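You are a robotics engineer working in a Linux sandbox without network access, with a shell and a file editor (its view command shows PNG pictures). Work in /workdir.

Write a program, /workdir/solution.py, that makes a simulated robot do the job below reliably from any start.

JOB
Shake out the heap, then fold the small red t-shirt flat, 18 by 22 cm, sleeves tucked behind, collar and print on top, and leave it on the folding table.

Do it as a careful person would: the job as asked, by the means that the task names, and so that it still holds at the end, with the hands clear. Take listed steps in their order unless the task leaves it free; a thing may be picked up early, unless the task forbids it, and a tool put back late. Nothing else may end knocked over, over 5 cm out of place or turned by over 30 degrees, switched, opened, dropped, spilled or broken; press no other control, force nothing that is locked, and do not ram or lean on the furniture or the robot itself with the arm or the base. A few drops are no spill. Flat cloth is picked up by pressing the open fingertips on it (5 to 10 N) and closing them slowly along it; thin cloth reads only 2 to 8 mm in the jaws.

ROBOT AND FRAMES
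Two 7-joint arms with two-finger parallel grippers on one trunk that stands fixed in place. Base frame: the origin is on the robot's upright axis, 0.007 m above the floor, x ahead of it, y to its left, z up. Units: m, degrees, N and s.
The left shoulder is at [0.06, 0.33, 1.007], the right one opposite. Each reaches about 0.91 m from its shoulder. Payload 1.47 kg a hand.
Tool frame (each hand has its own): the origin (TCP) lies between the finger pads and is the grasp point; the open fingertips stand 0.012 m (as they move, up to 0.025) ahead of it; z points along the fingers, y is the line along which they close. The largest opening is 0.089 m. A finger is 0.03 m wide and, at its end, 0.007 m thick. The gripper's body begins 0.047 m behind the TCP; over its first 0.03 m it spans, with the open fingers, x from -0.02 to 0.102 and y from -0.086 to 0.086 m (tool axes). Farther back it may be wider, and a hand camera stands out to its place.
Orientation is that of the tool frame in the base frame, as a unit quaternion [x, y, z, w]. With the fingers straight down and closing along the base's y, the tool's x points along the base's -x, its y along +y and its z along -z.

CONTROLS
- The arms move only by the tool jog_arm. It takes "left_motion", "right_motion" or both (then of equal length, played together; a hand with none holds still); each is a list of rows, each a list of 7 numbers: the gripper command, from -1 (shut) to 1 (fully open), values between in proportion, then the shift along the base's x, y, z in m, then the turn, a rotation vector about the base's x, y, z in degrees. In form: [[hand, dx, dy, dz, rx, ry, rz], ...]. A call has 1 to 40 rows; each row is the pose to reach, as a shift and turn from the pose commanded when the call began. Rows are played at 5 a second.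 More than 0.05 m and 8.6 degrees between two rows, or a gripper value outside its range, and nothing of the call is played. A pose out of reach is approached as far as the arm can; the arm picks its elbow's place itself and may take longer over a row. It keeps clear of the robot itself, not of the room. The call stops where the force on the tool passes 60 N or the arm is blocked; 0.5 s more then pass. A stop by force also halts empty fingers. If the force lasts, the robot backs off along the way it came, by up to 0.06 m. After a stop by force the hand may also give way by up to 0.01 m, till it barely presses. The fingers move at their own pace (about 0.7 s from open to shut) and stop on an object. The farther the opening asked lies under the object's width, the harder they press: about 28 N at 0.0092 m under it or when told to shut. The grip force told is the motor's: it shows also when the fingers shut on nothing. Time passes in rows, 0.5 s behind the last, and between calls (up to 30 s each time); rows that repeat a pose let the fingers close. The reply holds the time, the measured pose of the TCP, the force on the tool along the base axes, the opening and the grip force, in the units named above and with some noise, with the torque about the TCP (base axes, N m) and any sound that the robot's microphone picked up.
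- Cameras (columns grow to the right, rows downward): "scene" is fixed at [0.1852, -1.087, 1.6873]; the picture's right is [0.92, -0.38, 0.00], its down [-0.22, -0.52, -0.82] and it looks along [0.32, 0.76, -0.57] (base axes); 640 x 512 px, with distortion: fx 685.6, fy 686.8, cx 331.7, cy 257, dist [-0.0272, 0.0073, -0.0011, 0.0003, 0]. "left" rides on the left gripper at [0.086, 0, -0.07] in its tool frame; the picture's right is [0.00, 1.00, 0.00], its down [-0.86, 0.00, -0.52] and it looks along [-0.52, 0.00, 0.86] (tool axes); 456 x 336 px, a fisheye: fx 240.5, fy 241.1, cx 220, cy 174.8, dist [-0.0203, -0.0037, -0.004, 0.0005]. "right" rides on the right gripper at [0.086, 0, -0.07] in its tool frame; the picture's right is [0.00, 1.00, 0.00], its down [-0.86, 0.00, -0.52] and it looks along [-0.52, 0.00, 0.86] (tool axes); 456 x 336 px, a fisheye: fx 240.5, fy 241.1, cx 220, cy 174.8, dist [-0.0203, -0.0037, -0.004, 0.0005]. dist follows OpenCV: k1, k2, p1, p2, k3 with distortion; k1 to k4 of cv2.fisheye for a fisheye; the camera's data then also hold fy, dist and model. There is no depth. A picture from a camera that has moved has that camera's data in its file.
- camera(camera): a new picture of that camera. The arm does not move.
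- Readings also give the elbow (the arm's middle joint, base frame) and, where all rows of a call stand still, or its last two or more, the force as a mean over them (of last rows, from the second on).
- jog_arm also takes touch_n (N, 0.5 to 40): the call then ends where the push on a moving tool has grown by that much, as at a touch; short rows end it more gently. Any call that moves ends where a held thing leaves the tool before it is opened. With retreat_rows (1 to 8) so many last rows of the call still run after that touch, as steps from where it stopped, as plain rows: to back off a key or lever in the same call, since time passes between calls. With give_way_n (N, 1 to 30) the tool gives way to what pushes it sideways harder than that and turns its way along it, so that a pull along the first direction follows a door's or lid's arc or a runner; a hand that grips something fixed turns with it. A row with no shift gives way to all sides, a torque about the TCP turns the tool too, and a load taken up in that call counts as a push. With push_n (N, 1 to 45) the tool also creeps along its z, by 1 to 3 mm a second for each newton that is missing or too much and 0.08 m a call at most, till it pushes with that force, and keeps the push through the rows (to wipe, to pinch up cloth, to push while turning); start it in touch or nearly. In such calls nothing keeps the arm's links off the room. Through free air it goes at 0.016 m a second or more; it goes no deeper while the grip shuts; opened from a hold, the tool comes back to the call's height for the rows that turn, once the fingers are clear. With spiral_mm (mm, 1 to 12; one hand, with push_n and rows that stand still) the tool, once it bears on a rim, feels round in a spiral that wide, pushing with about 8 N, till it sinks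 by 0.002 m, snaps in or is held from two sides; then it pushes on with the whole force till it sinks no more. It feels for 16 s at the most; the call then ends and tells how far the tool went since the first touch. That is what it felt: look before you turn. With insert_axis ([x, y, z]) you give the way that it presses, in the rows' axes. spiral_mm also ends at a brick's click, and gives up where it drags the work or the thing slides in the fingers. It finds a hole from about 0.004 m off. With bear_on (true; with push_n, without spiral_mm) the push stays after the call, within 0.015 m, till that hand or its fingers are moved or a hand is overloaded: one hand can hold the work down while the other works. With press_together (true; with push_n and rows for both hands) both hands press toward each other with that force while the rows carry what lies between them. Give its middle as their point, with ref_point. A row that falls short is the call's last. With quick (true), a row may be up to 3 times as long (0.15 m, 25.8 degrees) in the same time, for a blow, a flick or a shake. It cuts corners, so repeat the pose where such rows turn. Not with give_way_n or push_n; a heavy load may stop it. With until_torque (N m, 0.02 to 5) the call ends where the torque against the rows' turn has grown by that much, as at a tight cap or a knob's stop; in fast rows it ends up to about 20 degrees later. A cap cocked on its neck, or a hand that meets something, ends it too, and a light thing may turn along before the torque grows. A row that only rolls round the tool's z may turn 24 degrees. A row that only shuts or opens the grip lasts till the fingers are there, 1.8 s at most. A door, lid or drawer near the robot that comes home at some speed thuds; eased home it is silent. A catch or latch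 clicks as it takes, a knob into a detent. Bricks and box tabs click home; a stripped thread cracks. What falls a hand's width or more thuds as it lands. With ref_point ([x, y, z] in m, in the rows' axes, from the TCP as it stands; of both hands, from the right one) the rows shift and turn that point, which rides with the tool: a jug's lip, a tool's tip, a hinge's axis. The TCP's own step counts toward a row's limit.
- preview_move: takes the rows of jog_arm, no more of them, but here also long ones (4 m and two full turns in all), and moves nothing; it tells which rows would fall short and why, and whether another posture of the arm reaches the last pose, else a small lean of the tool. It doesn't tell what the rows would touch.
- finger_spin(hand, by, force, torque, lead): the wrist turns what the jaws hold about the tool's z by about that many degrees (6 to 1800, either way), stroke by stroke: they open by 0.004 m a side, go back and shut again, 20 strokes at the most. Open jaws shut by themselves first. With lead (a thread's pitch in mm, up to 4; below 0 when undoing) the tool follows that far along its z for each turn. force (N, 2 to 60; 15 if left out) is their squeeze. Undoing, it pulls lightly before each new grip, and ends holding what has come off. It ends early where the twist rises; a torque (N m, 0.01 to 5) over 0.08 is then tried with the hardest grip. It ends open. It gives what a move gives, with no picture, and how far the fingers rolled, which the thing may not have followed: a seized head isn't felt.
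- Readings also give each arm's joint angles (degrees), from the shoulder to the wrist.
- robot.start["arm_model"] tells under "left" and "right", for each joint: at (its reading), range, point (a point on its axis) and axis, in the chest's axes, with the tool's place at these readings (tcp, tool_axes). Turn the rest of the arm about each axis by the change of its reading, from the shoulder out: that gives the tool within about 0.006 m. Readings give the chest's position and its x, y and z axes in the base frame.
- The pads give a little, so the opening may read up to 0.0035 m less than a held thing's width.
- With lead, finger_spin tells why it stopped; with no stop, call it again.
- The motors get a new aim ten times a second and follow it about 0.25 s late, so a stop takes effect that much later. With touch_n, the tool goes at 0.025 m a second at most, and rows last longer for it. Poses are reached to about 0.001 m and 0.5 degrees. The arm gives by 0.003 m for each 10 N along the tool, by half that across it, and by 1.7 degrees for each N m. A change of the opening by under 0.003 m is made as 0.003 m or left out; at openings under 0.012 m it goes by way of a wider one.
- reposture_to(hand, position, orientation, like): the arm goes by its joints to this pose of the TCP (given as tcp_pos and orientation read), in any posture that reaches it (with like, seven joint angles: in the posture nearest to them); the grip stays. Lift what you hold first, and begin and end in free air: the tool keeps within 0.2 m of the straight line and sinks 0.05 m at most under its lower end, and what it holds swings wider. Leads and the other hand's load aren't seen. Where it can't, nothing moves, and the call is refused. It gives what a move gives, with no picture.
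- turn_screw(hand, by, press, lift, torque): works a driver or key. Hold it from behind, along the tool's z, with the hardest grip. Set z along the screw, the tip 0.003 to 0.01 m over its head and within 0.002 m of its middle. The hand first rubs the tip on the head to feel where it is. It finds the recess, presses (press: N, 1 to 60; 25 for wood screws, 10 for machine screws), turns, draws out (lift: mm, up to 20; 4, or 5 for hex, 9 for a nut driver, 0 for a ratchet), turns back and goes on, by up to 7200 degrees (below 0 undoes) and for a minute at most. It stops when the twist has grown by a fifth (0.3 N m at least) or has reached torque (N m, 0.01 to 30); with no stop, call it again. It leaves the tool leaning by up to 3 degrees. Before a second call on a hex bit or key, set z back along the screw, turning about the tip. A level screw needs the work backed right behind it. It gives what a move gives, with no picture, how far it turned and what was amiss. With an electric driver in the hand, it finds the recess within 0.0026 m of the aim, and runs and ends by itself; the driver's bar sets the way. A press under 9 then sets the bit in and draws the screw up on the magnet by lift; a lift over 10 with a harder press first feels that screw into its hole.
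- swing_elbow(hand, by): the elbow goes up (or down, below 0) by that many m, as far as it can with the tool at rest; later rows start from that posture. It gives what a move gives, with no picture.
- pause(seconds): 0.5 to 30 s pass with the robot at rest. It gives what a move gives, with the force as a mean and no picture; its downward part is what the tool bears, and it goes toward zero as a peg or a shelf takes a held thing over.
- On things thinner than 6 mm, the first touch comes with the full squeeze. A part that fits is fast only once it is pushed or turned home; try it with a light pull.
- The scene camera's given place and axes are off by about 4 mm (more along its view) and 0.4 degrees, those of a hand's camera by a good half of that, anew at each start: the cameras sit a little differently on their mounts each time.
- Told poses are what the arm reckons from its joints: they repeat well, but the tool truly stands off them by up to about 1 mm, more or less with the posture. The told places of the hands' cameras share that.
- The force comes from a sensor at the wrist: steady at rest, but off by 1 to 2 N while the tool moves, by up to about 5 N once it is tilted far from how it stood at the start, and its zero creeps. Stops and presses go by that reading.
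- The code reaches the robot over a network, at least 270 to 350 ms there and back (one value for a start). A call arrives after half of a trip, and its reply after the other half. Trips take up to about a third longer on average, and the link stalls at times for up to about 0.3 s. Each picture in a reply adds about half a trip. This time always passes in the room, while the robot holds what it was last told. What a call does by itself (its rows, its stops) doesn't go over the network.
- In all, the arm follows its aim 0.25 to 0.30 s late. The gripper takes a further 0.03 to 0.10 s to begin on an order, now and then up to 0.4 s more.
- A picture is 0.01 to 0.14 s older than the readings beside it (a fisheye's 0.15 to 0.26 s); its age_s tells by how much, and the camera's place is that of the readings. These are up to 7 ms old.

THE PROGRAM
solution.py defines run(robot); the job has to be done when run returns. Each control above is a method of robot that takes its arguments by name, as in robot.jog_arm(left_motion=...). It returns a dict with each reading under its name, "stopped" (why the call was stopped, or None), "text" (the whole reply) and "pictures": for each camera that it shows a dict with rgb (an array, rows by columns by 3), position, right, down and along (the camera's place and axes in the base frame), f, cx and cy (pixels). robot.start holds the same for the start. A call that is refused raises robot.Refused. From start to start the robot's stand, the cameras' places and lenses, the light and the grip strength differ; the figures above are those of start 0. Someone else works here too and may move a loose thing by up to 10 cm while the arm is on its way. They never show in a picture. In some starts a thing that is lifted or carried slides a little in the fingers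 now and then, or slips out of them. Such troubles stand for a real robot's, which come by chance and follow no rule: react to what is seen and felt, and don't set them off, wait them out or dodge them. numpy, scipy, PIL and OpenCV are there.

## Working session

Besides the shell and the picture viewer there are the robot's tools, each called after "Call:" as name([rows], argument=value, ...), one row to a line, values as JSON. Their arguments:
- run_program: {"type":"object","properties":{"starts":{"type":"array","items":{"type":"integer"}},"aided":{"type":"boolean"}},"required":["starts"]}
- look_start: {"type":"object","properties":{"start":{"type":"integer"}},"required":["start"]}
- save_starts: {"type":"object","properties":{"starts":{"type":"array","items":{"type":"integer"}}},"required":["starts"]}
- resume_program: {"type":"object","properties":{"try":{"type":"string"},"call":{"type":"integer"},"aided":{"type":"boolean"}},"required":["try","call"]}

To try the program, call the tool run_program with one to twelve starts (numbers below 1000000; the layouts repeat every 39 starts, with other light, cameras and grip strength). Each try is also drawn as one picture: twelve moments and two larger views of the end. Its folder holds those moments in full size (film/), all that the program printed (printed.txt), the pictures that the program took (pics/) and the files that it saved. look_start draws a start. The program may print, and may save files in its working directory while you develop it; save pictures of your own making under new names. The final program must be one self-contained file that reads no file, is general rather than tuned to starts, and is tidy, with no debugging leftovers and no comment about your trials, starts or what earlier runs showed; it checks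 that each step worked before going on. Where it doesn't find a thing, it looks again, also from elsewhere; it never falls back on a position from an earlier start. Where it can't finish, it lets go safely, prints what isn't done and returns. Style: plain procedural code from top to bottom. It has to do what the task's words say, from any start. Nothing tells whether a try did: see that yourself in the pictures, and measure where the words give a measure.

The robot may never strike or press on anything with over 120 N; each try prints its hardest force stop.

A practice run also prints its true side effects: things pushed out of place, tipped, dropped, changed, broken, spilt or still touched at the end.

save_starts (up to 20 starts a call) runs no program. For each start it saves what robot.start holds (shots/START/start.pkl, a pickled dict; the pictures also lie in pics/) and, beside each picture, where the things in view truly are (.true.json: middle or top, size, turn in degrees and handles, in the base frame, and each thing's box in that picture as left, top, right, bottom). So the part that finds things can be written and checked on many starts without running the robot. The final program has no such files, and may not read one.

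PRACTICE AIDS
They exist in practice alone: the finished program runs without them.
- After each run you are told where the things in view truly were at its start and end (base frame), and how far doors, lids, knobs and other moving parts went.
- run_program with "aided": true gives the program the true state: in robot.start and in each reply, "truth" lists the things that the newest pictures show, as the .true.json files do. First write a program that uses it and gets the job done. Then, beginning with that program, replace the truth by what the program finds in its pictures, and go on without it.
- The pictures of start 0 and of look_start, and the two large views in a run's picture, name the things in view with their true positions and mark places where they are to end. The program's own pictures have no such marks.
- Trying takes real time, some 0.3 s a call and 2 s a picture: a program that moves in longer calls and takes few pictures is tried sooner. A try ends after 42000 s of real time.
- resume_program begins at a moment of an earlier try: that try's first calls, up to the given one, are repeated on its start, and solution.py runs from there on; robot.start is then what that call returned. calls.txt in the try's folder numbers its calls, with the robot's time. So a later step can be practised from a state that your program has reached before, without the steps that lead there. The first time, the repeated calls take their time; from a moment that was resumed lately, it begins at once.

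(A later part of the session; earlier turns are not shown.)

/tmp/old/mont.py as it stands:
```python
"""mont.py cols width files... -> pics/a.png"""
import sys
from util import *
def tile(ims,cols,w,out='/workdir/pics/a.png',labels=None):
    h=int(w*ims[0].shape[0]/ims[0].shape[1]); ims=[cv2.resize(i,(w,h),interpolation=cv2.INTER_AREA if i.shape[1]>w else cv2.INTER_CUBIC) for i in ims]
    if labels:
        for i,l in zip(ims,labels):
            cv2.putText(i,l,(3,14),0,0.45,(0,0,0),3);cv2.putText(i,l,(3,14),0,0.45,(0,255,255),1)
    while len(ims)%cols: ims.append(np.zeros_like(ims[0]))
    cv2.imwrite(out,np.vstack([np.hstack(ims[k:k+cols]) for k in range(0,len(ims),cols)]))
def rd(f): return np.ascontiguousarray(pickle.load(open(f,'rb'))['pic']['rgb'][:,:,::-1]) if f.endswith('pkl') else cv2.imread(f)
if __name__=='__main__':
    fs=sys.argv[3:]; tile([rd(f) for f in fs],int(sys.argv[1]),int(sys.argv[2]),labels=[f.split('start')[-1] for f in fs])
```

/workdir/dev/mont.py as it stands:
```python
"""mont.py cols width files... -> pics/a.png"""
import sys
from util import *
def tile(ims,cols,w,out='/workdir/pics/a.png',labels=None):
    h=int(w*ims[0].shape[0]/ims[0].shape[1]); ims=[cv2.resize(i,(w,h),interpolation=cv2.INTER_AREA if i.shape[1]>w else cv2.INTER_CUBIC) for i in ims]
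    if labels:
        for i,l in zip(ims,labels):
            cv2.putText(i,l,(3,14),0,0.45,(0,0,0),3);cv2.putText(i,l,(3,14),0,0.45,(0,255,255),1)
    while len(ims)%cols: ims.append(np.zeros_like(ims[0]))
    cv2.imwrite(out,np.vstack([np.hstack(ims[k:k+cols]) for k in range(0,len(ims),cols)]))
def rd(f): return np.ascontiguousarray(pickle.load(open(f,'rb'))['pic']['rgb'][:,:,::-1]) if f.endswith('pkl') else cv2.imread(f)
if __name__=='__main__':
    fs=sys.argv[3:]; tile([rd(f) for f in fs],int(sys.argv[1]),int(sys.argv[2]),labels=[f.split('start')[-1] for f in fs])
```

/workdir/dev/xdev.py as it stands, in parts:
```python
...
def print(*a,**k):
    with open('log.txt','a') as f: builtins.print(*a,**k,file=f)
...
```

Call:
run_program(starts=[1000,1001,1002,1003,1004,1005,1006,1007,1008,1009,1010,1011], aided=false)

```text
start 1000: the program ran to its end; ended at 1124 s after 443 calls; force stops 0; side effects: none; picture: runs/034_start1000/film.png
truly, at the start (base frame, m): folding table top [0.638, -0.104, 0.86], turned -89.0 degrees; small red t-shirt middle [0.515, -0.069, 0.888], its own corners (two of the hem, then the upper outer ends) [[0.562, -0.09, 0.871], [0.557, -0.063, 0.865], [0.498, 0.028, 0.861], [0.582, -0.076, 0.861]], the middle of its top edge [0.49, -0.077, 0.867], 19% lying open; towel warmer door middle [0.719, 0.316, 1.059], turned to 0.0 degrees (shut 0.0, open 110.0); guest towel middle [0.193, 0.509, 1.112], its own corners [[0.039, 0.495, 0.939], [0.346, 0.501, 0.942], [0.346, 0.524, 0.972], [0.046, 0.515, 0.973]], 5% lying open; towel warmer switch middle [0.721, 0.167, 0.894], turned to -7.0 degrees (shut -7.0, open 7.0)
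truly, at the end (base frame, m): folding table top [0.638, -0.104, 0.86], turned -89.0 degrees; small red t-shirt middle [0.624, -0.068, 0.874], its own corners (two of the hem, then the upper outer ends) [[0.597, -0.007, 0.873], [0.66, -0.049, 0.869], [0.674, -0.086, 0.87], [0.659, 0.006, 0.867]], the middle of its top edge [0.714, -0.002, 0.879], 27% lying open; guest towel middle [0.193, 0.509, 1.112], its own corners [[0.039, 0.495, 0.939], [0.346, 0.501, 0.942], [0.346, 0.524, 0.972], [0.046, 0.515, 0.973]], 5% lying open; towel warmer door middle [0.719, 0.316, 1.059], turned to 0.0 degrees (shut 0.0, open 110.0)
truly, parts that move: towel warmer door turns from 0 (shut) to 110 (open) degrees: 0 at the start, 0 to 0 on the way, 0 at the end; towel warmer switch turns from -7 (shut) to 7 (open) degrees: -7 at the start, -7 to -7 on the way, -7 at the end; tumble dryer water tank slides from 0 (shut) to 200 (open) mm: 0 at the start, 0 to 0 on the way, 0 at the end; tumble dryer program dial turns from 0 (shut) to 315 (open) degrees: 0 at the start, 0 to 0 on the way, 0 at the end
The shirt is shaken out and folded, and lies on the table with its collar and print on top.

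start 1001: the program ran to its end; ended at 381 s after 157 calls; force stops 0; side effects: none; picture: runs/034_start1001/film.png
truly, at the start (base frame, m): folding table top [0.621, -0.161, 0.847], turned -94.0 degrees; small red t-shirt middle [0.544, -0.065, 0.88], its own corners (two of the hem, then the upper outer ends) [[0.482, -0.106, 0.848], [0.515, -0.043, 0.857], [0.601, -0.082, 0.848], [0.487, -0.029, 0.848]], the middle of its top edge [0.64, -0.044, 0.848], 17% lying open; towel warmer door middle [0.738, 0.25, 1.046], turned to 0.0 degrees (shut 0.0, open 110.0); towel warmer switch middle [0.727, 0.102, 0.881], turned to -7.0 degrees (shut -7.0, open 7.0); guest towel middle [0.23, 0.488, 1.099], its own corners [[0.075, 0.488, 0.926], [0.382, 0.467, 0.929], [0.383, 0.49, 0.959], [0.084, 0.507, 0.96]], 5% lying open
truly, at the end (base frame, m): folding table top [0.621, -0.161, 0.847], turned -94.0 degrees; small red t-shirt middle [0.608, -0.104, 0.86], its own corners (two of the hem, then the upper outer ends) [[0.6, -0.012, 0.854], [0.622, -0.084, 0.852], [0.56, -0.072, 0.861], [0.598, -0.068, 0.86]], the middle of its top edge [0.636, 0.005, 0.851], 25% lying open; guest towel middle [0.23, 0.488, 1.099], its own corners [[0.075, 0.488, 0.926], [0.382, 0.467, 0.929], [0.383, 0.49, 0.959], [0.084, 0.507, 0.96]], 5% lying open; towel warmer door middle [0.738, 0.25, 1.046], turned to 0.0 degrees (shut 0.0, open 110.0)
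truly, parts that move: towel warmer door turns from 0 (shut) to 110 (open) degrees: 0 at the start, 0 to 0 on the way, 0 at the end; towel warmer switch turns from -7 (shut) to 7 (open) degrees: -7 at the start, -7 to -7 on the way, -7 at the end; tumble dryer water tank slides from 0 (shut) to 200 (open) mm: 0 at the start, 0 to 0 on the way, 0 at the end
The shirt is shaken out and folded, and lies on the table with its collar and print on top.

start 1002: the program ran to its end; ended at 578 s after 251 calls; force stops 0; side effects: none; picture: runs/034_start1002/film.png
truly, at the start (base frame, m): folding table top [0.522, 0.403, 0.844], turned -42.0 degrees; small red t-shirt middle [0.461, 0.391, 0.871], its own corners (two of the hem, then the upper outer ends) [[0.39, 0.31, 0.845], [0.453, 0.394, 0.845], [0.552, 0.426, 0.845], [0.353, 0.392, 0.845]], the middle of its top edge [0.514, 0.478, 0.848], 22% lying open; towel warmer door middle [0.267, 0.746, 1.043], turned to 0.0 degrees (shut 0.0, open 110.0); towel warmer switch middle [0.378, 0.647, 0.878], turned to -7.0 degrees (shut -7.0, open 7.0); towel warmer plug middle [0.711, 0.767, 1.044], turned -42.0 degrees; towel warmer cord middle [0.673, 0.762, 0.905]
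truly, at the end (base frame, m): folding table top [0.522, 0.403, 0.844], turned -42.0 degrees; small red t-shirt middle [0.456, 0.442, 0.857], its own corners (two of the hem, then the upper outer ends) [[0.384, 0.449, 0.858], [0.443, 0.505, 0.849], [0.434, 0.418, 0.861], [0.42, 0.521, 0.853]], the middle of its top edge [0.364, 0.517, 0.849], 27% lying open
truly, parts that move: towel warmer door turns from 0 (shut) to 110 (open) degrees: 0 at the start, 0 to 0 on the way, 0 at the end; towel warmer switch turns from -7 (shut) to 7 (open) degrees: -7 at the start, -7 to -7 on the way, -7 at the end; tumble dryer water tank slides from 0 (shut) to 200 (open) mm: 0 at the start, 0 to 0 on the way, 0 at the end; tumble dryer program dial turns from 0 (shut) to 315 (open) degrees: 0 at the start, 0 to 0 on the way, 0 at the end
The shirt is shaken out and folded, and lies on the table with its collar and print on top.

start 1003: the program ran to its end; ended at 2073 s after 839 calls; force stops 0; side effects: race tee on the floor; picture: runs/034_start1003/film.png
truly, at the start (base frame, m): folding table top [0.619, -0.169, 0.847], turned -95.0 degrees; small red t-shirt middle [0.566, -0.111, 0.882], its own corners (two of the hem, then the upper outer ends) [[0.521, -0.121, 0.848], [0.545, -0.123, 0.848], [0.637, -0.144, 0.848], [0.475, -0.042, 0.848]], the middle of its top edge [0.596, -0.071, 0.853], 20% lying open; towel warmer switch middle [0.732, 0.091, 0.881], turned to -7.0 degrees (shut -7.0, open 7.0); towel warmer door middle [0.746, 0.24, 1.046], turned to 0.0 degrees (shut 0.0, open 110.0)
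truly, at the end (base frame, m): folding table top [0.619, -0.169, 0.847], turned -95.0 degrees; small red t-shirt middle [0.419, -0.16, 0.016], its own corners (two of the hem, then the upper outer ends) [[0.5, -0.277, 0.003], [0.374, -0.332, 0.002], [0.436, -0.023, 0.019], [0.315, -0.113, 0.002]], the middle of its top edge [0.495, -0.074, 0.009], 32% lying open; guest towel middle [0.244, 0.49, 1.099], its own corners [[0.089, 0.493, 0.926], [0.396, 0.465, 0.929], [0.397, 0.488, 0.959], [0.099, 0.512, 0.96]], 5% lying open; towel warmer door middle [0.746, 0.24, 1.046], turned to 0.0 degrees (shut 0.0, open 110.0); tumble dryer water tank middle [0.469, -0.668, 0.766], slid to 0.0 (shut 0.0, open 0.2)
truly, parts that move: towel warmer switch turns from -7 (shut) to 7 (open) degrees: -7 at the start, -7 to -7 on the way, -7 at the end; towel warmer door turns from 0 (shut) to 110 (open) degrees: 0 at the start, 0 to 0 on the way, 0 at the end; tumble dryer water tank slides from 0 (shut) to 200 (open) mm: 0 at the start, 0 to 0 on the way, 0 at the end; tumble dryer program dial turns from 0 (shut) to 315 (open) degrees: 0 at the start, 0 to 0 on the way, 0 at the end
Not done: the shirt is not folded as asked (could not find the shirt on the table).

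start 1004: the program ran to its end; ended at 2446 s after 911 calls; force stops 0; side effects: none; picture: runs/034_start1004/film.png
truly, at the start (base frame, m): folding table top [0.393, -0.515, 0.843], turned -133.0 degrees; small red t-shirt middle [0.364, -0.421, 0.867], its own corners (two of the hem, then the upper outer ends) [[0.424, -0.404, 0.845], [0.405, -0.429, 0.872], [0.356, -0.467, 0.852], [0.466, -0.358, 0.844]], the middle of its top edge [0.407, -0.481, 0.862], 23% lying open; guest towel middle [0.498, 0.235, 1.095], its own corners [[0.377, 0.333, 0.922], [0.603, 0.124, 0.925], [0.618, 0.14, 0.955], [0.397, 0.343, 0.957]], 5% lying open; towel warmer switch middle [0.641, -0.378, 0.877], turned to -7.0 degrees (shut -7.0, open 7.0); towel warmer door middle [0.743, -0.269, 1.042], turned to 0.0 degrees (shut 0.0, open 110.0)
truly, at the end (base frame, m): folding table top [0.393, -0.515, 0.843], turned -133.0 degrees; small red t-shirt middle [0.543, -0.192, 0.857], its own corners (two of the hem, then the upper outer ends) [[0.618, -0.127, 0.845], [0.593, -0.171, 0.854], [0.521, -0.235, 0.852], [0.521, -0.155, 0.852]], the middle of its top edge [0.626, -0.101, 0.846], 27% lying open; guest towel middle [0.498, 0.235, 1.095], its own corners [[0.377, 0.333, 0.922], [0.603, 0.124, 0.925], [0.618, 0.14, 0.955], [0.397, 0.343, 0.957]], 5% lying open
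truly, parts that move: towel warmer switch turns from -7 (shut) to 7 (open) degrees: -7 at the start, -7 to -7 on the way, -7 at the end; towel warmer door turns from 0 (shut) to 110 (open) degrees: 0 at the start, 0 to 0 on the way, 0 at the end; tumble dryer water tank slides from 0 (shut) to 200 (open) mm: 0 at the start, 0 to 0 on the way, 0 at the end; tumble dryer program dial turns from 0 (shut) to 315 (open) degrees: 0 at the start, 0 to 0 on the way, 0 at the end
The shirt is shaken out and folded, and lies on the table with its collar and print on top.

start 1005: the program ran to its end; ended at 403 s after 154 calls; force stops 0; side effects: none; picture: runs/034_start1005/film.png
truly, at the start (base frame, m): folding table top [0.632, -0.161, 0.855], turned -92.0 degrees; small red t-shirt middle [0.534, -0.144, 0.88], its own corners (two of the hem, then the upper outer ends) [[0.496, -0.264, 0.856], [0.516, -0.196, 0.856], [0.558, -0.229, 0.856], [0.473, -0.057, 0.856]], the middle of its top edge [0.598, -0.133, 0.868], 23% lying open
truly, at the end (base frame, m): folding table top [0.632, -0.161, 0.855], turned -92.0 degrees; small red t-shirt middle [0.609, -0.065, 0.868], its own corners (two of the hem, then the upper outer ends) [[0.591, 0.043, 0.861], [0.608, -0.017, 0.863], [0.654, -0.076, 0.863], [0.526, -0.046, 0.861]], the middle of its top edge [0.641, 0.048, 0.857], 24% lying open; guest towel middle [0.221, 0.475, 1.106], its own corners [[0.066, 0.47, 0.934], [0.374, 0.459, 0.936], [0.374, 0.482, 0.966], [0.075, 0.49, 0.968]], 5% lying open; towel warmer door middle [0.736, 0.254, 1.054], turned to 0.0 degrees (shut 0.0, open 110.0)
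truly, parts that move: towel warmer door turns from 0 (shut) to 110 (open) degrees: 0 at the start, 0 to 0 on the way, 0 at the end; towel warmer switch turns from -7 (shut) to 7 (open) degrees: -7 at the start, -7 to -7 on the way, -7 at the end; tumble dryer water tank slides from 0 (shut) to 200 (open) mm: 0 at the start, 0 to 0 on the way, 0 at the end
The shirt is shaken out and folded, and lies on the table with its collar and print on top.

start 1006: the program ran to its end; ended at 439 s after 176 calls; force stops 0; side effects: none; picture: runs/034_start1006/film.png
truly, at the start (base frame, m): folding table top [0.53, 0.377, 0.861], turned -43.0 degrees; small red t-shirt middle [0.442, 0.349, 0.893], its own corners (two of the hem, then the upper outer ends) [[0.468, 0.384, 0.863], [0.454, 0.365, 0.863], [0.368, 0.313, 0.862], [0.519, 0.374, 0.862]], the middle of its top edge [0.453, 0.302, 0.87], 19% lying open; towel warmer door middle [0.284, 0.727, 1.06], turned to 0.0 degrees (shut 0.0, open 110.0); towel warmer switch middle [0.393, 0.626, 0.895], turned to -7.0 degrees (shut -7.0, open 7.0); towel warmer plug middle [0.729, 0.736, 1.061], turned -43.0 degrees; towel warmer cord middle [0.691, 0.732, 0.923]
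truly, at the end (base frame, m): folding table top [0.53, 0.377, 0.861], turned -43.0 degrees; small red t-shirt middle [0.623, 0.219, 0.874], its own corners (two of the hem, then the upper outer ends) [[0.724, 0.212, 0.87], [0.684, 0.131, 0.865], [0.553, 0.231, 0.868], [0.676, 0.209, 0.882]], the middle of its top edge [0.729, 0.173, 0.866], 26% lying open
truly, parts that move: towel warmer door turns from 0 (shut) to 110 (open) degrees: 0 at the start, 0 to 0 on the way, 0 at the end; towel warmer switch turns from -7 (shut) to 7 (open) degrees: -7 at the start, -7 to -7 on the way, -7 at the end; tumble dryer water tank slides from 0 (shut) to 200 (open) mm: 0 at the start, 0 to 0 on the way, 0 at the end; tumble dryer program dial turns from 0 (shut) to 315 (open) degrees: 0 at the start, 0 to 0 on the way, 0 at the end
The shirt is shaken out and folded, and lies on the table with its collar and print on top.

start 1007: the program ran to its end; ended at 621 s after 264 calls; force stops 0; side effects: none; picture: runs/034_start1007/film.png
truly, at the start (base frame, m): folding table top [0.522, 0.395, 0.856], turned -43.0 degrees; small red t-shirt middle [0.476, 0.345, 0.892], its own corners (two of the hem, then the upper outer ends) [[0.434, 0.327, 0.858], [0.457, 0.335, 0.858], [0.533, 0.385, 0.858], [0.402, 0.288, 0.858]], the middle of its top edge [0.452, 0.399, 0.866], 18% lying open; towel warmer door middle [0.277, 0.746, 1.055], turned to 0.0 degrees (shut 0.0, open 110.0); towel warmer switch middle [0.386, 0.644, 0.89], turned to -7.0 degrees (shut -7.0, open 7.0); towel warmer plug middle [0.722, 0.754, 1.056], turned -43.0 degrees; towel warmer cord middle [0.684, 0.75, 0.918]
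truly, at the end (base frame, m): folding table top [0.522, 0.395, 0.856], turned -43.0 degrees; small red t-shirt middle [0.627, 0.281, 0.869], its own corners (two of the hem, then the upper outer ends) [[0.717, 0.245, 0.869], [0.689, 0.269, 0.867], [0.614, 0.219, 0.866], [0.601, 0.306, 0.863]], the middle of its top edge [0.731, 0.251, 0.877], 25% lying open
truly, parts that move: towel warmer door turns from 0 (shut) to 110 (open) degrees: 0 at the start, 0 to 0 on the way, 0 at the end; towel warmer switch turns from -7 (shut) to 7 (open) degrees: -7 at the start, -7 to -7 on the way, -7 at the end; tumble dryer water tank slides from 0 (shut) to 200 (open) mm: 0 at the start, 0 to 0 on the way, 0 at the end; tumble dryer program dial turns from 0 (shut) to 315 (open) degrees: 0 at the start, 0 to 0 on the way, 0 at the end
The shirt is shaken out and folded, and lies on the table with its collar and print on top.

start 1008: the program ran to its end; ended at 428 s after 169 calls; force stops 0; side effects: none; picture: runs/034_start1008/film.png
truly, at the start (base frame, m): folding table top [0.485, 0.403, 0.848], turned -41.0 degrees; small red t-shirt middle [0.354, 0.332, 0.879], its own corners (two of the hem, then the upper outer ends) [[0.388, 0.363, 0.849], [0.366, 0.337, 0.873], [0.289, 0.392, 0.849], [0.458, 0.359, 0.849]], the middle of its top edge [0.37, 0.298, 0.854], 21% lying open; towel warmer door middle [0.225, 0.743, 1.047], turned to 0.0 degrees (shut 0.0, open 110.0); towel warmer switch middle [0.338, 0.646, 0.882], turned to -7.0 degrees (shut -7.0, open 7.0)
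truly, at the end (base frame, m): folding table top [0.485, 0.403, 0.848], turned -41.0 degrees; small red t-shirt middle [0.582, 0.277, 0.861], its own corners (two of the hem, then the upper outer ends) [[0.672, 0.255, 0.852], [0.643, 0.252, 0.857], [0.627, 0.282, 0.877], [0.558, 0.282, 0.857]], the middle of its top edge [0.677, 0.226, 0.855], 25% lying open
truly, parts that move: towel warmer door turns from 0 (shut) to 110 (open) degrees: 0 at the start, 0 to 0 on the way, 0 at the end; towel warmer switch turns from -7 (shut) to 7 (open) degrees: -7 at the start, -7 to -7 on the way, -7 at the end; tumble dryer water tank slides from 0 (shut) to 200 (open) mm: 0 at the start, 0 to 0 on the way, 0 at the end; tumble dryer program dial turns from 0 (shut) to 315 (open) degrees: 0 at the start, 0 to 0 on the way, 0 at the end
The shirt is shaken out and folded, and lies on the table with its collar and print on top.

start 1009: the program ran to its end; ended at 325 s after 136 calls; force stops 0; side effects: none; picture: runs/034_start1009/film.png
truly, at the start (base frame, m): folding table top [0.633, -0.105, 0.862], turned -90.0 degrees; small red t-shirt middle [0.549, -0.066, 0.889], its own corners (two of the hem, then the upper outer ends) [[0.532, -0.095, 0.863], [0.58, -0.073, 0.866], [0.649, -0.144, 0.876], [0.509, -0.008, 0.863]], the middle of its top edge [0.648, -0.081, 0.868], 22% lying open; towel warmer door middle [0.717, 0.314, 1.061], turned to 0.0 degrees (shut 0.0, open 110.0); towel warmer switch middle [0.719, 0.165, 0.896], turned to -7.0 degrees (shut -7.0, open 7.0)
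truly, at the end (base frame, m): folding table top [0.633, -0.105, 0.862], turned -90.0 degrees; small red t-shirt middle [0.617, -0.032, 0.874], its own corners (two of the hem, then the upper outer ends) [[0.644, -0.029, 0.867], [0.696, -0.008, 0.87], [0.586, -0.021, 0.882], [0.668, -0.021, 0.868]], the middle of its top edge [0.678, 0.081, 0.865], 29% lying open; guest towel middle [0.193, 0.511, 1.114], its own corners [[0.038, 0.498, 0.941], [0.346, 0.502, 0.944], [0.346, 0.525, 0.974], [0.046, 0.519, 0.975]], 5% lying open; towel warmer door middle [0.717, 0.314, 1.061], turned to -0.0 degrees (shut 0.0, open 110.0); tumble dryer water tank middle [0.535, -0.618, 0.78], slid to 0.0 (shut 0.0, open 0.2)
truly, parts that move: towel warmer door turns from 0 (shut) to 110 (open) degrees: 0 at the start, 0 to 0 on the way, -0 at the end; towel warmer switch turns from -7 (shut) to 7 (open) degrees: -7 at the start, -7 to -7 on the way, -7 at the end; tumble dryer water tank slides from 0 (shut) to 200 (open) mm: 0 at the start, 0 to 0 on the way, 0 at the end
The shirt is shaken out and folded, and lies on the table with its collar and print on top.

start 1010: the program ran to its end; ended at 362 s after 137 calls; force stops 0; side effects: none; picture: runs/034_start1010/film.png
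truly, at the start (base frame, m): folding table top [0.621, -0.164, 0.846], turned -93.0 degrees; small red t-shirt middle [0.531, -0.085, 0.873], its own corners (two of the hem, then the upper outer ends) [[0.564, -0.084, 0.848], [0.533, -0.086, 0.875], [0.521, -0.013, 0.848], [0.619, -0.113, 0.847]], the middle of its top edge [0.474, -0.118, 0.854], 21% lying open; towel warmer switch middle [0.721, 0.102, 0.88], turned to -7.0 degrees (shut -7.0, open 7.0); towel warmer door middle [0.728, 0.251, 1.045], turned to 0.0 degrees (shut 0.0, open 110.0)
truly, at the end (base frame, m): folding table top [0.621, -0.164, 0.846], turned -93.0 degrees; small red t-shirt middle [0.593, -0.078, 0.857], its own corners (two of the hem, then the upper outer ends) [[0.611, -0.004, 0.853], [0.673, 0.004, 0.853], [0.565, -0.045, 0.855], [0.663, -0.044, 0.859]], the middle of its top edge [0.619, 0.03, 0.849], 27% lying open; guest towel middle [0.216, 0.476, 1.098], its own corners [[0.061, 0.472, 0.925], [0.368, 0.459, 0.928], [0.369, 0.482, 0.958], [0.069, 0.492, 0.959]], 5% lying open; towel warmer door middle [0.728, 0.251, 1.045], turned to 0.0 degrees (shut 0.0, open 110.0); tumble dryer water tank middle [0.494, -0.67, 0.765], slid to 0.0 (shut 0.0, open 0.2)
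truly, parts that move: towel warmer switch turns from -7 (shut) to 7 (open) degrees: -7 at the start, -7 to -7 on the way, -7 at the end; towel warmer door turns from 0 (shut) to 110 (open) degrees: 0 at the start, 0 to 0 on the way, 0 at the end; tumble dryer water tank slides from 0 (shut) to 200 (open) mm: 0 at the start, 0 to 0 on the way, 0 at the end; tumble dryer program dial turns from 0 (shut) to 315 (open) degrees: 0 at the start, 0 to 0 on the way, 0 at the end
The shirt is shaken out and folded, and lies on the table with its collar and print on top.

start 1011: the program ran to its end; ended at 371 s after 158 calls; force stops 0; side effects: none; picture: runs/034_start1011/film.png
truly, at the start (base frame, m): folding table top [0.48, 0.407, 0.847], turned -39.0 degrees; small red t-shirt middle [0.414, 0.36, 0.874], its own corners (two of the hem, then the upper outer ends) [[0.44, 0.392, 0.848], [0.424, 0.34, 0.868], [0.289, 0.322, 0.848], [0.485, 0.325, 0.848]], the middle of its top edge [0.342, 0.303, 0.848], 22% lying open; towel warmer door middle [0.211, 0.741, 1.046], turned to 0.0 degrees (shut 0.0, open 110.0); towel warmer switch middle [0.327, 0.646, 0.881], turned to -7.0 degrees (shut -7.0, open 7.0)
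truly, at the end (base frame, m): folding table top [0.48, 0.407, 0.847], turned -39.0 degrees; small red t-shirt middle [0.584, 0.277, 0.86], its own corners (two of the hem, then the upper outer ends) [[0.702, 0.292, 0.854], [0.661, 0.226, 0.858], [0.521, 0.277, 0.859], [0.567, 0.276, 0.851]], the middle of its top edge [0.684, 0.21, 0.851], 26% lying open
truly, parts that move: towel warmer door turns from 0 (shut) to 110 (open) degrees: 0 at the start, 0 to 0 on the way, 0 at the end; towel warmer switch turns from -7 (shut) to 7 (open) degrees: -7 at the start, -7 to -7 on the way, -7 at the end; tumble dryer water tank slides from 0 (shut) to 200 (open) mm: 0 at the start, 0 to 0 on the way, 0 at the end; tumble dryer program dial turns from 0 (shut) to 315 (open) degrees: 0 at the start, 0 to 0 on the way, 0 at the end
The shirt is shaken out and folded, and lies on the table with its collar and print on top.
```

```bash
cd /workdir/runs; grep -il "leant\|stopped" 034_start*/calls.txt 034_start*/printed.txt; ls 034_start1003/film 034_start1003/pics | tail -40; cat 034_start1003/pics/$(ls 034_start1003/pics | tail -2 | head -1); cat /workdir/dev/util.py | head -80
```

```text
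826_right.json
826_right.png
828_right.json
828_right.png
836_right.json
836_right.png
839_left.json
839_left.png
840_right.json
840_right.png
849_scene.json
849_scene.png
852_right.json
852_right.png
854_right.json
854_right.png
864_scene.json
864_scene.png
867_right.json
867_right.png
869_right.json
869_right.png
872_right.json
872_right.png
875_right.json
875_right.png
878_right.json
878_right.png
881_right.json
881_right.png
884_right.json
884_right.png
887_right.json
887_right.png
890_right.json
890_right.png
893_right.json
893_right.png
896_right.json
896_right.png
{"position": [0.5421, -0.0787, 1.4085], "right": [-0.095, -0.9954, 0.0023], "down": [-0.9887, 0.0947, 0.1161], "along": [-0.1158, 0.0088, -0.9933], "f": 240.5, "cx": 220.0, "cy": 174.8, "fy": 241.1, "dist": [-0.0203, -0.0037, -0.004, 0.0005], "model": "fisheye", "age_s": 0.182}import pickle,numpy as np,json,cv2,glob,os
def load(i):
    return pickle.load(open(f'/workdir/shots/{i}/start.pkl','rb'))
def things(i):
    th={}
    for c in ['scene','left','right']:
        for t in json.load(open(f'/workdir/shots/{i}/pics/000_{c}.true.json'))['things']: th[t['name']]=t
    return th
def Rz(a): return np.array([[np.cos(a),-np.sin(a),0],[np.sin(a),np.cos(a),0],[0,0,1]])
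def true_frame(i):
    th=things(i)
    if 'towel warmer door' in th and 'folding table' not in th:
        d=th['towel warmer door']; v=np.array(d['pivot'])-np.array(d['handles'][0])
        # in table frame pivot (0.074,0.629), handle (0.034,0.245)
        a=np.arctan2(v[1],v[0])-np.arctan2(0.384,0.040); R=Rz(a)
        return R,np.array(d['handles'][0])-R@np.array([0.034,0.245,0.2])
    if 'folding table' not in th: return None,None
    T=th['folding table']; return Rz(np.radians(T['yaw']+90)),np.array(T['top'])
def project(pic,P):
    P=np.asarray(P,float); d=P-np.asarray(pic['position'])
    x=d@np.asarray(pic['right']);y=d@np.asarray(pic['down']);z=d@np.asarray(pic['along'])
    k=pic['dist']
    if pic['model']=='fisheye':
        r=np.hypot(x,y)+1e-12; t=np.arctan2(r,z); t2=t*t
        td=t*(1+t2*(k[0]+t2*(k[1]+t2*(k[2]+t2*k[3])))); u=x/r*td; v=y/r*td; ok=t<1.15
    else:
        ok=z>0.05; z=np.maximum(z,0.05); x=x/z;y=y/z;r2=x*x+y*y; g=1+r2*(k[0]+r2*(k[1]+r2*k[4]))
        u=x*g+2*k[2]*x*y+k[3]*(r2+2*x*x); v=y*g+k[2]*(r2+2*y*y)+2*k[3]*x*y; ok&=r2<1.2
    return np.stack([np.where(ok,pic['cx']+pic['f']*u,-9),np.where(ok,pic['cy']+pic['fy']*v,-9)],-1)
def ray(pic,uv):
    K=np.array([[pic['f'],0,pic['cx']],[0,pic['fy'],pic['cy']],[0,0,1]])
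    uv=np.asarray(uv,float).reshape(-1,1,2)
    n=(cv2.fisheye.undistortPoints if pic['model']=='fisheye' else cv2.undistortPoints)(uv,K,np.asarray(pic['dist'],float)).reshape(-1,2)
    d=n[:,:1]*np.asarray(pic['right'])+n[:,1:]*np.asarray(pic['down'])+np.asarray(pic['along'])
    return d/np.linalg.norm(d,axis=1,keepdims=True)
```

View /workdir/runs/034_start1003/film.png

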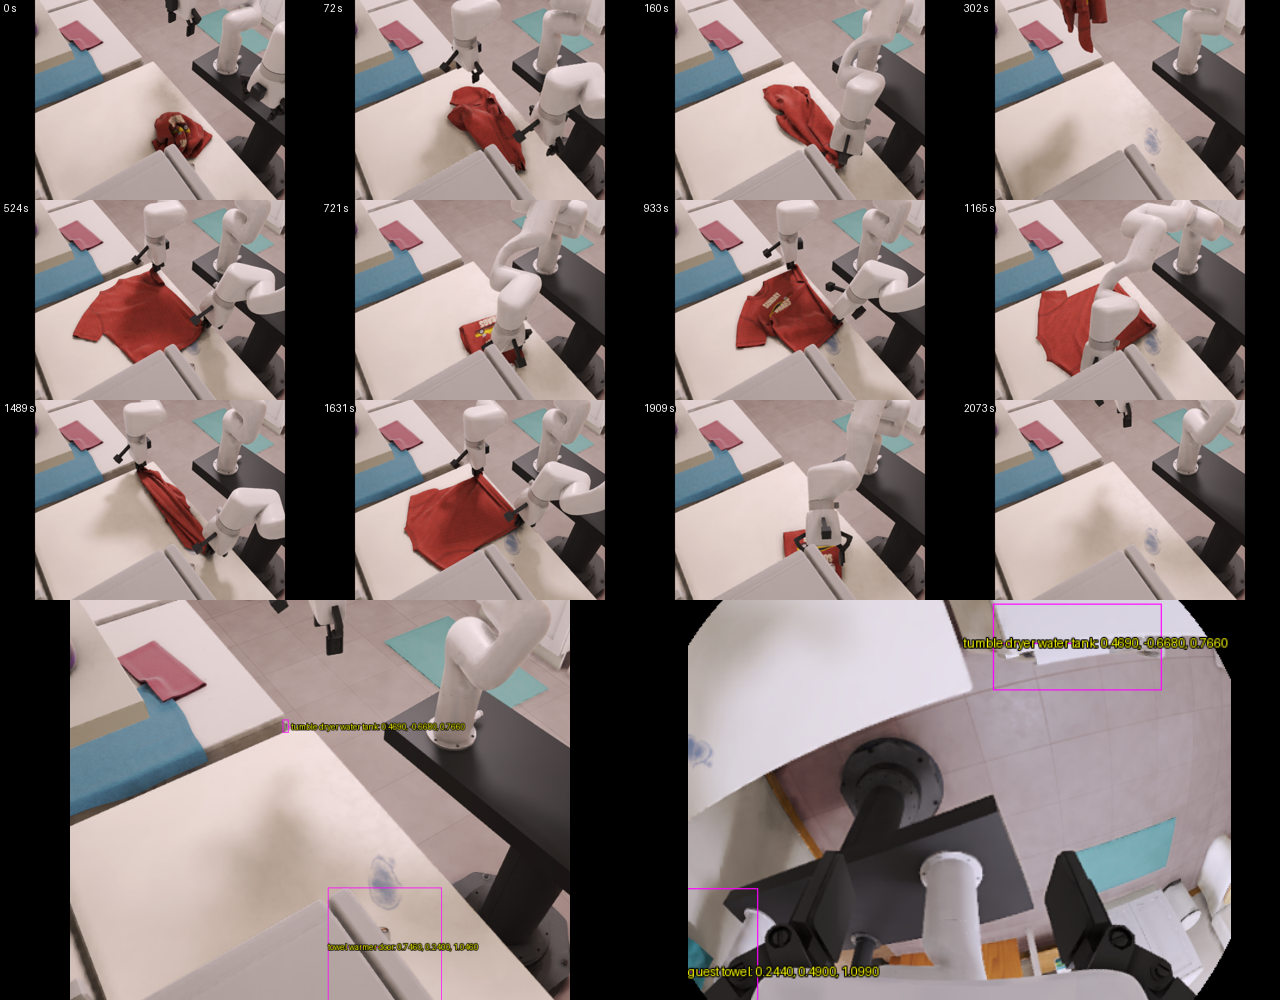

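```bash
cd /workdir/dev; cat tops.py; cat pk3.py; sed -n 775,839p ../runs/034_start1003/calls.txt | tr '\n' ';'; ls ../runs/034_start1003/film; ls ../runs/034_start1001 ../runs/034_start1001/film
```

```text
"""tops.py cols width run... : top views of runs with the pinch places"""
from dv import *
def jogs(d):
    out=[]
    with open(d+'/jogs.pk','rb') as f:
        try:
            while 1: out.append(pickle.load(f))
        except EOFError: return out
if __name__=='__main__':
  ims=[];lab=[]
  for r in sys.argv[3:]:
    d=r if '/' in r else '../runs/'+r; J=jogs(d); fs=sorted(glob.glob(d+'/s*_top_*')); T=[pickle.load(open(f,'rb'))['r']['t'] for f in fs]+[1e9]
    for k,f in enumerate(fs):
        if k and T[k]-T[k-1]<7: continue
        v=view_of(f); im=draw(v,None); nxt=[t for t in T if t>T[k]+7][0]
        for a,kw,b in J:
            if 'push_n' in kw and T[k]<b['t']<nxt:
                for h in HANDS:
                    if h+'_motion' in kw:
                        p=to_table(b[h+'_tcp_pos']); y=(rig['axes'].T@Rotation.from_quat(b[h+'_orientation']).as_matrix())[:,1]*0.02
                        cv2.line(im,px(p-y),px(p+y),(0,200,0),2); cv2.putText(im,f"{h[0]}{b[h+'_gripper_width']*1000:.1f}",px(p+[0.025,0.02,0]),0,0.45,(255,0,0),1)
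        ims.append(crop(im)); lab.append(r.split('start')[-1]+f.split('/')[-1][:4]+f" {T[k]:.0f}s")
  tile(ims,int(sys.argv[1]),int(sys.argv[2]),labels=lab)
"""per packet: close top view (rectified) + scene crop"""
from dv import *
ims=[];lab=[]
for d in sys.argv[3:]:
    L=open(d+'/log.txt').read().split('\n')
    for i,l in enumerate(L):
        if not l.strip().startswith('rect'): continue
        top=[x for x in L[:i] if x.startswith('==')][-1].split(); n=int(top[1][1:]); f=glob.glob(f'{d}/s{n:03d}_*')[0]
        v=view_of(f); c=MAP[shirt_cells(v)].mean(0); lie=pickle.load(open(f,'rb'))['memo']['lie']
        cl=[x.split()[1] for x in L[i:i+6] if 'close s' in x]; w=view_of(glob.glob(f'{d}/{cl[0]}_*')[0]) if cl else v
        g=np.linspace(.15,-.15,300); P=c+spun(np.stack(np.meshgrid(-g,-g,indexing='ij'),-1),lie['angle'])
        im=sample(w['picture'],np.dstack([P,np.full(P.shape[:2],0.015)])@rig['axes'].T+rig['origin'])[0][...,::-1]; ims.append(np.ascontiguousarray((255*(im/255)**0.75).astype('u1'))); lab.append(d.split('start')[-1]+top[1]+' z'+top[-1])
        s=glob.glob(f'{d}/s{n+1:03d}_scene*')
        if s:
            p=pickle.load(open(s[0],'rb'))['pic']; u,vv,_=project(p,np.array([at(c,0.02),at(c,0.02)+0.17*p['right']@rig['axes'] if 0 else at(c,0.02)])@rig['axes'].T+rig['origin']); r=int(0.16*p['f']/np.linalg.norm(to_table(p['position'])-at(c,0)))
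            im=cv2.getRectSubPix(p['rgb'],(2*r,2*r),(float(u[0]),float(vv[0])))[...,::-1]; ims.append(cv2.resize((255*(im/255)**0.75).astype('u1'),(300,300),interpolation=cv2.INTER_CUBIC)); lab.append('')
tile(ims,int(sys.argv[1]),int(sys.argv[2]),labels=lab)
775 1933.6 s jog_arm;776 1937.1 s jog_arm;777 1939.3 s jog_arm;778 1939.7 s camera;779 1943.2 s reposture_to;780 1946.5 s jog_arm;781 1946.9 s camera;782 1947.5 s camera;783 1949.5 s jog_arm;784 1959.0 s jog_arm;785 1962.1 s jog_arm;786 1964.3 s jog_arm;787 1966.3 s jog_arm;788 1968.2 s jog_arm;789 1969.9 s jog_arm;790 1973.0 s jog_arm;791 1973.4 s camera;792 1976.3 s jog_arm;793 1978.6 s jog_arm;794 1979.0 s camera;795 1982.2 s jog_arm;796 1982.6 s camera;797 1984.8 s jog_arm;798 1993.8 s jog_arm;799 1996.2 s jog_arm;800 1998.8 s jog_arm;801 2000.8 s jog_arm;802 2002.3 s jog_arm;803 2004.3 s jog_arm;804 2007.5 s jog_arm;805 2008.7 s jog_arm;806 2009.1 s camera;807 2012.1 s jog_arm;808 2014.9 s jog_arm;809 2015.5 s camera;810 2016.9 s jog_arm;811 2017.3 s camera;812 2020.5 s reposture_to;813 2023.6 s jog_arm;814 2023.9 s camera;815 2026.5 s reposture_to;816 2029.2 s jog_arm;817 2029.5 s camera;818 2033.0 s reposture_to;819 2034.9 s jog_arm;820 2035.2 s camera;821 2037.7 s reposture_to;822 2039.8 s jog_arm;823 2040.1 s camera;824 2042.5 s reposture_to;825 2045.5 s jog_arm;826 2045.9 s camera;827 2048.5 s reposture_to;828 2050.9 s jog_arm;829 2051.2 s camera;830 2054.6 s reposture_to;831 2057.2 s jog_arm;832 2057.6 s camera;833 2060.8 s reposture_to;834 2062.7 s jog_arm;835 2063.1 s camera;836 2065.6 s reposture_to;837 2068.7 s jog_arm;838 2069.1 s camera;839 2072.5 s reposture_to;00_0s.png
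01_72s.png
02_160s.png
03_302s.png
04_524s.png
05_721s.png
06_933s.png
07_1165s.png
08_1489s.png
09_1631s.png
10_1909s.png
11_2073s.png
../runs/034_start1001:
calls.txt
film
film.png
pics
printed.txt
solution.py

../runs/034_start1001/film:
00_0s.png
01_23s.png
02_42s.png
03_68s.png
04_94s.png
05_109s.png
06_138s.png
07_168s.png
08_202s.png
09_256s.png
10_311s.png
11_381s.png
```

```bash
cd /workdir/dev; cat dv.py; python3 - <<'EOF'
import cv2,numpy as np,glob
d='/workdir/runs/034_start1003/pics/'
fs=[f for f in sorted(glob.glob(d+'*.png')) if 812<=int(f.split('/')[-1][:3])<=869]
print([f.split('/')[-1] for f in fs])
ims=[]
for f in fs:
    im=cv2.resize(cv2.imread(f),(400,300)); cv2.putText(im,f.split('/')[-1],(5,20),0,0.6,(0,255,0),2); ims.append(im)
while len(ims)%4: ims.append(np.zeros_like(ims[0]))
cv2.imwrite('/workdir/pics/a.png',np.vstack([np.hstack(ims[i:i+4]) for i in range(0,len(ims),4)]))
EOF
```

```text
"""dev helpers that load the solution's parts"""
import sys,re
from util import *
import util
from mont import tile
for f in sorted(glob.glob('/workdir/dev/parts/*.py')): exec(compile(open(f).read(),f,'exec'))
def log(*a): pass
def restore(f):
    d=pickle.load(open(f,'rb'))
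    st=d.get('start') or load(int(re.search(r'_start(\d+)',f).group(1))%39)
    rig.update(start=st,now=d['r'],grip={h:1 for h in HANDS}); set_frame(np.degrees(np.arctan2(d['R'][1,0],d['R'][0,0])),d['o'])
    return d
def view_of(f):
    d=restore(f); v=top_view(f.split('_')[-1][:-4],d['pic']); v['truth']=d.get('truth'); v['tag']=d.get('tag'); return v
def px(p): return int(round((MAP_Y[-1]-p[1])/CELL)),int(round((MAP_X[-1]-p[0])/CELL))
def draw(v,mask=None,truth=True):
    im=np.clip(np.exp(v['tone'])*215,0,255)[...,::-1]; im=255*(im/255)**0.8; im[~v['seen']]*=0.5
    im=np.ascontiguousarray(im[::-1,::-1].astype(np.uint8))
    if mask is not None: cv2.drawContours(im,cv2.findContours(np.ascontiguousarray(mask[::-1,::-1]).astype(np.uint8),0,1)[0],-1,(0,255,0),1)
    if truth and v.get('truth'):
        for k,p in enumerate([*v['truth']['own_corners'],v['truth']['neck']]): cv2.circle(im,px(p),4,[(255,255,0),(255,255,0),(0,255,255),(0,255,255),(255,0,255)][k],-1 if p[2]>0.004 else 1)
    return im
def crop(im): return im[40:335,170:540]
if __name__=='__main__':
    ims=[];fs=sys.argv[3:]
    for f in fs:
        v=view_of(f); ims.append(crop(draw(v,shirt_cells(v))))
    tile(ims,int(sys.argv[1]),int(sys.argv[2]),labels=[f.split('start')[-1][:-4] for f in fs])
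['824_right.png', '826_right.png', '828_right.png', '836_right.png', '839_left.png', '840_right.png', '849_scene.png', '852_right.png', '854_right.png', '864_scene.png', '867_right.png', '869_right.png']
```

View /workdir/pics/a.png

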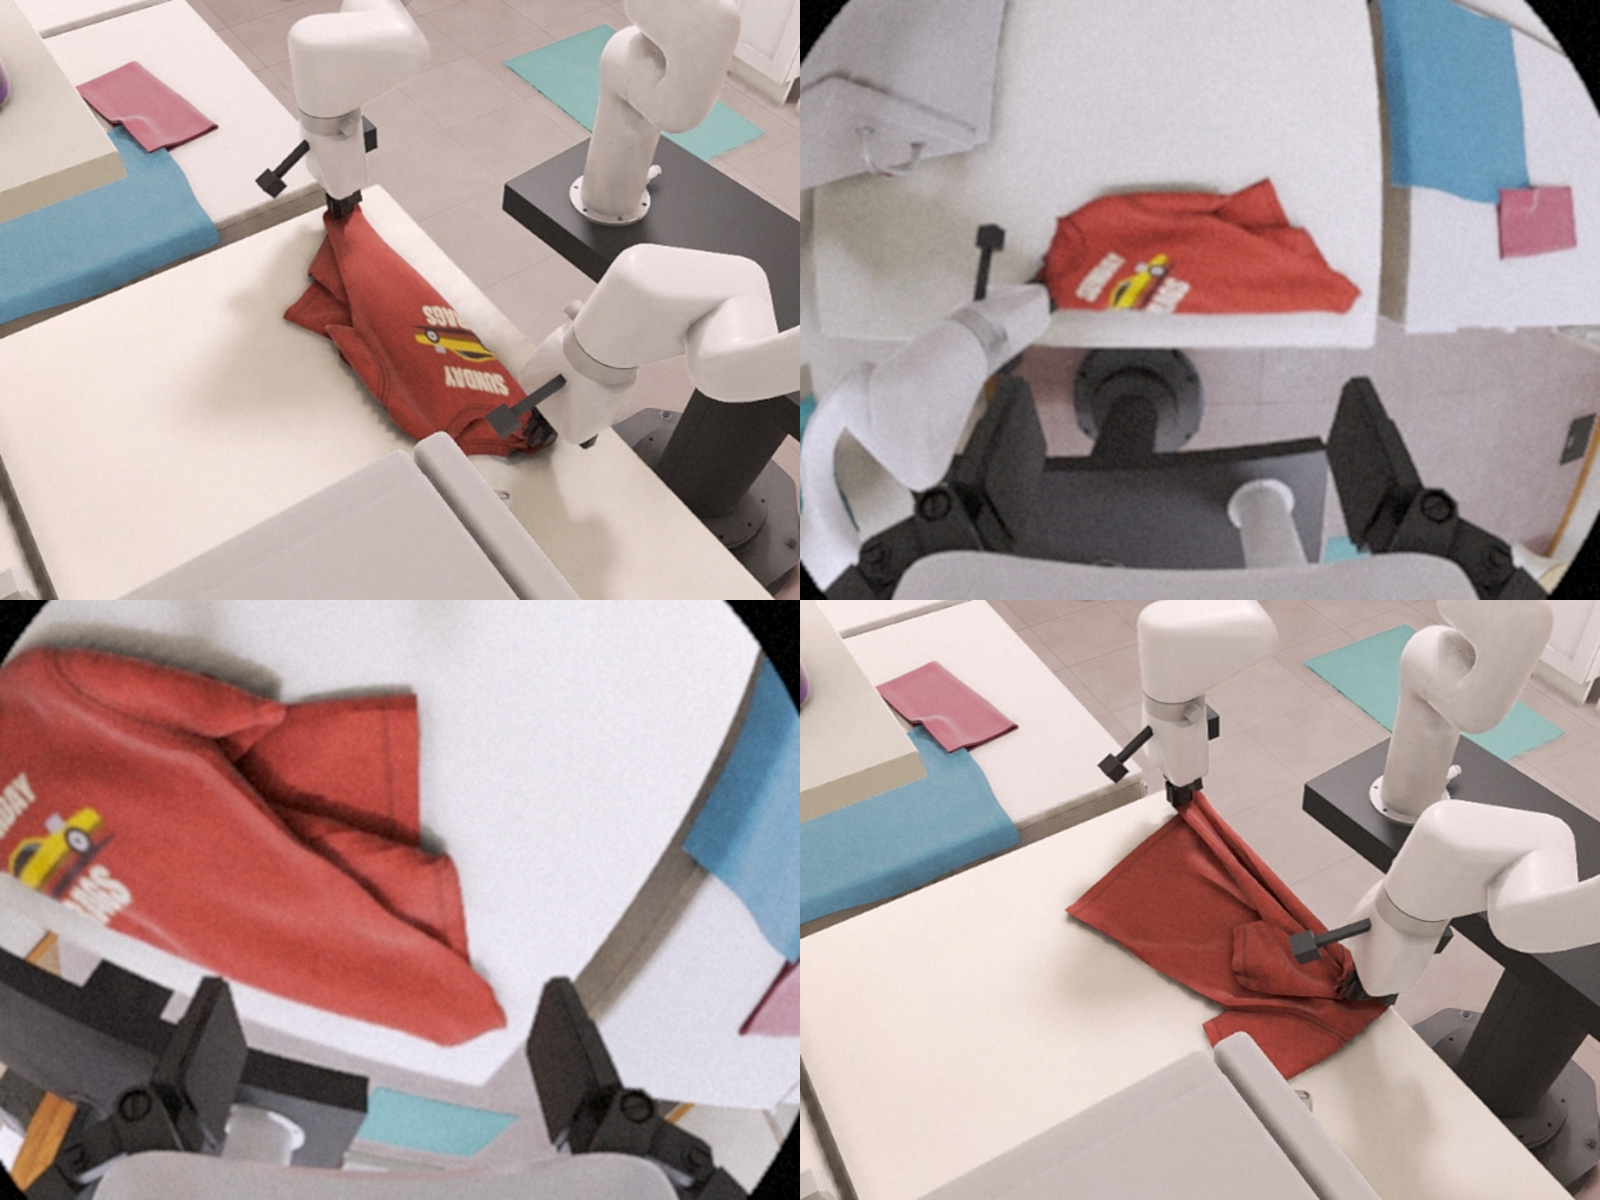

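```bash
cd /workdir/dev; python3 - <<'EOF'
import cv2,numpy as np
d='/workdir/runs/034_start1003/pics/'
ims=[cv2.resize(cv2.imread(d+f),(800,600),interpolation=cv2.INTER_CUBIC) for f in ('849_scene.png','852_right.png','854_right.png','864_scene.png')]
ims=[(255*(im/255)**0.8).astype('u1') for im in ims]
cv2.imwrite('/workdir/pics/a.png',np.vstack([np.hstack(ims[:2]),np.hstack(ims[2:])]))
EOF
```

```text
(no output)
```

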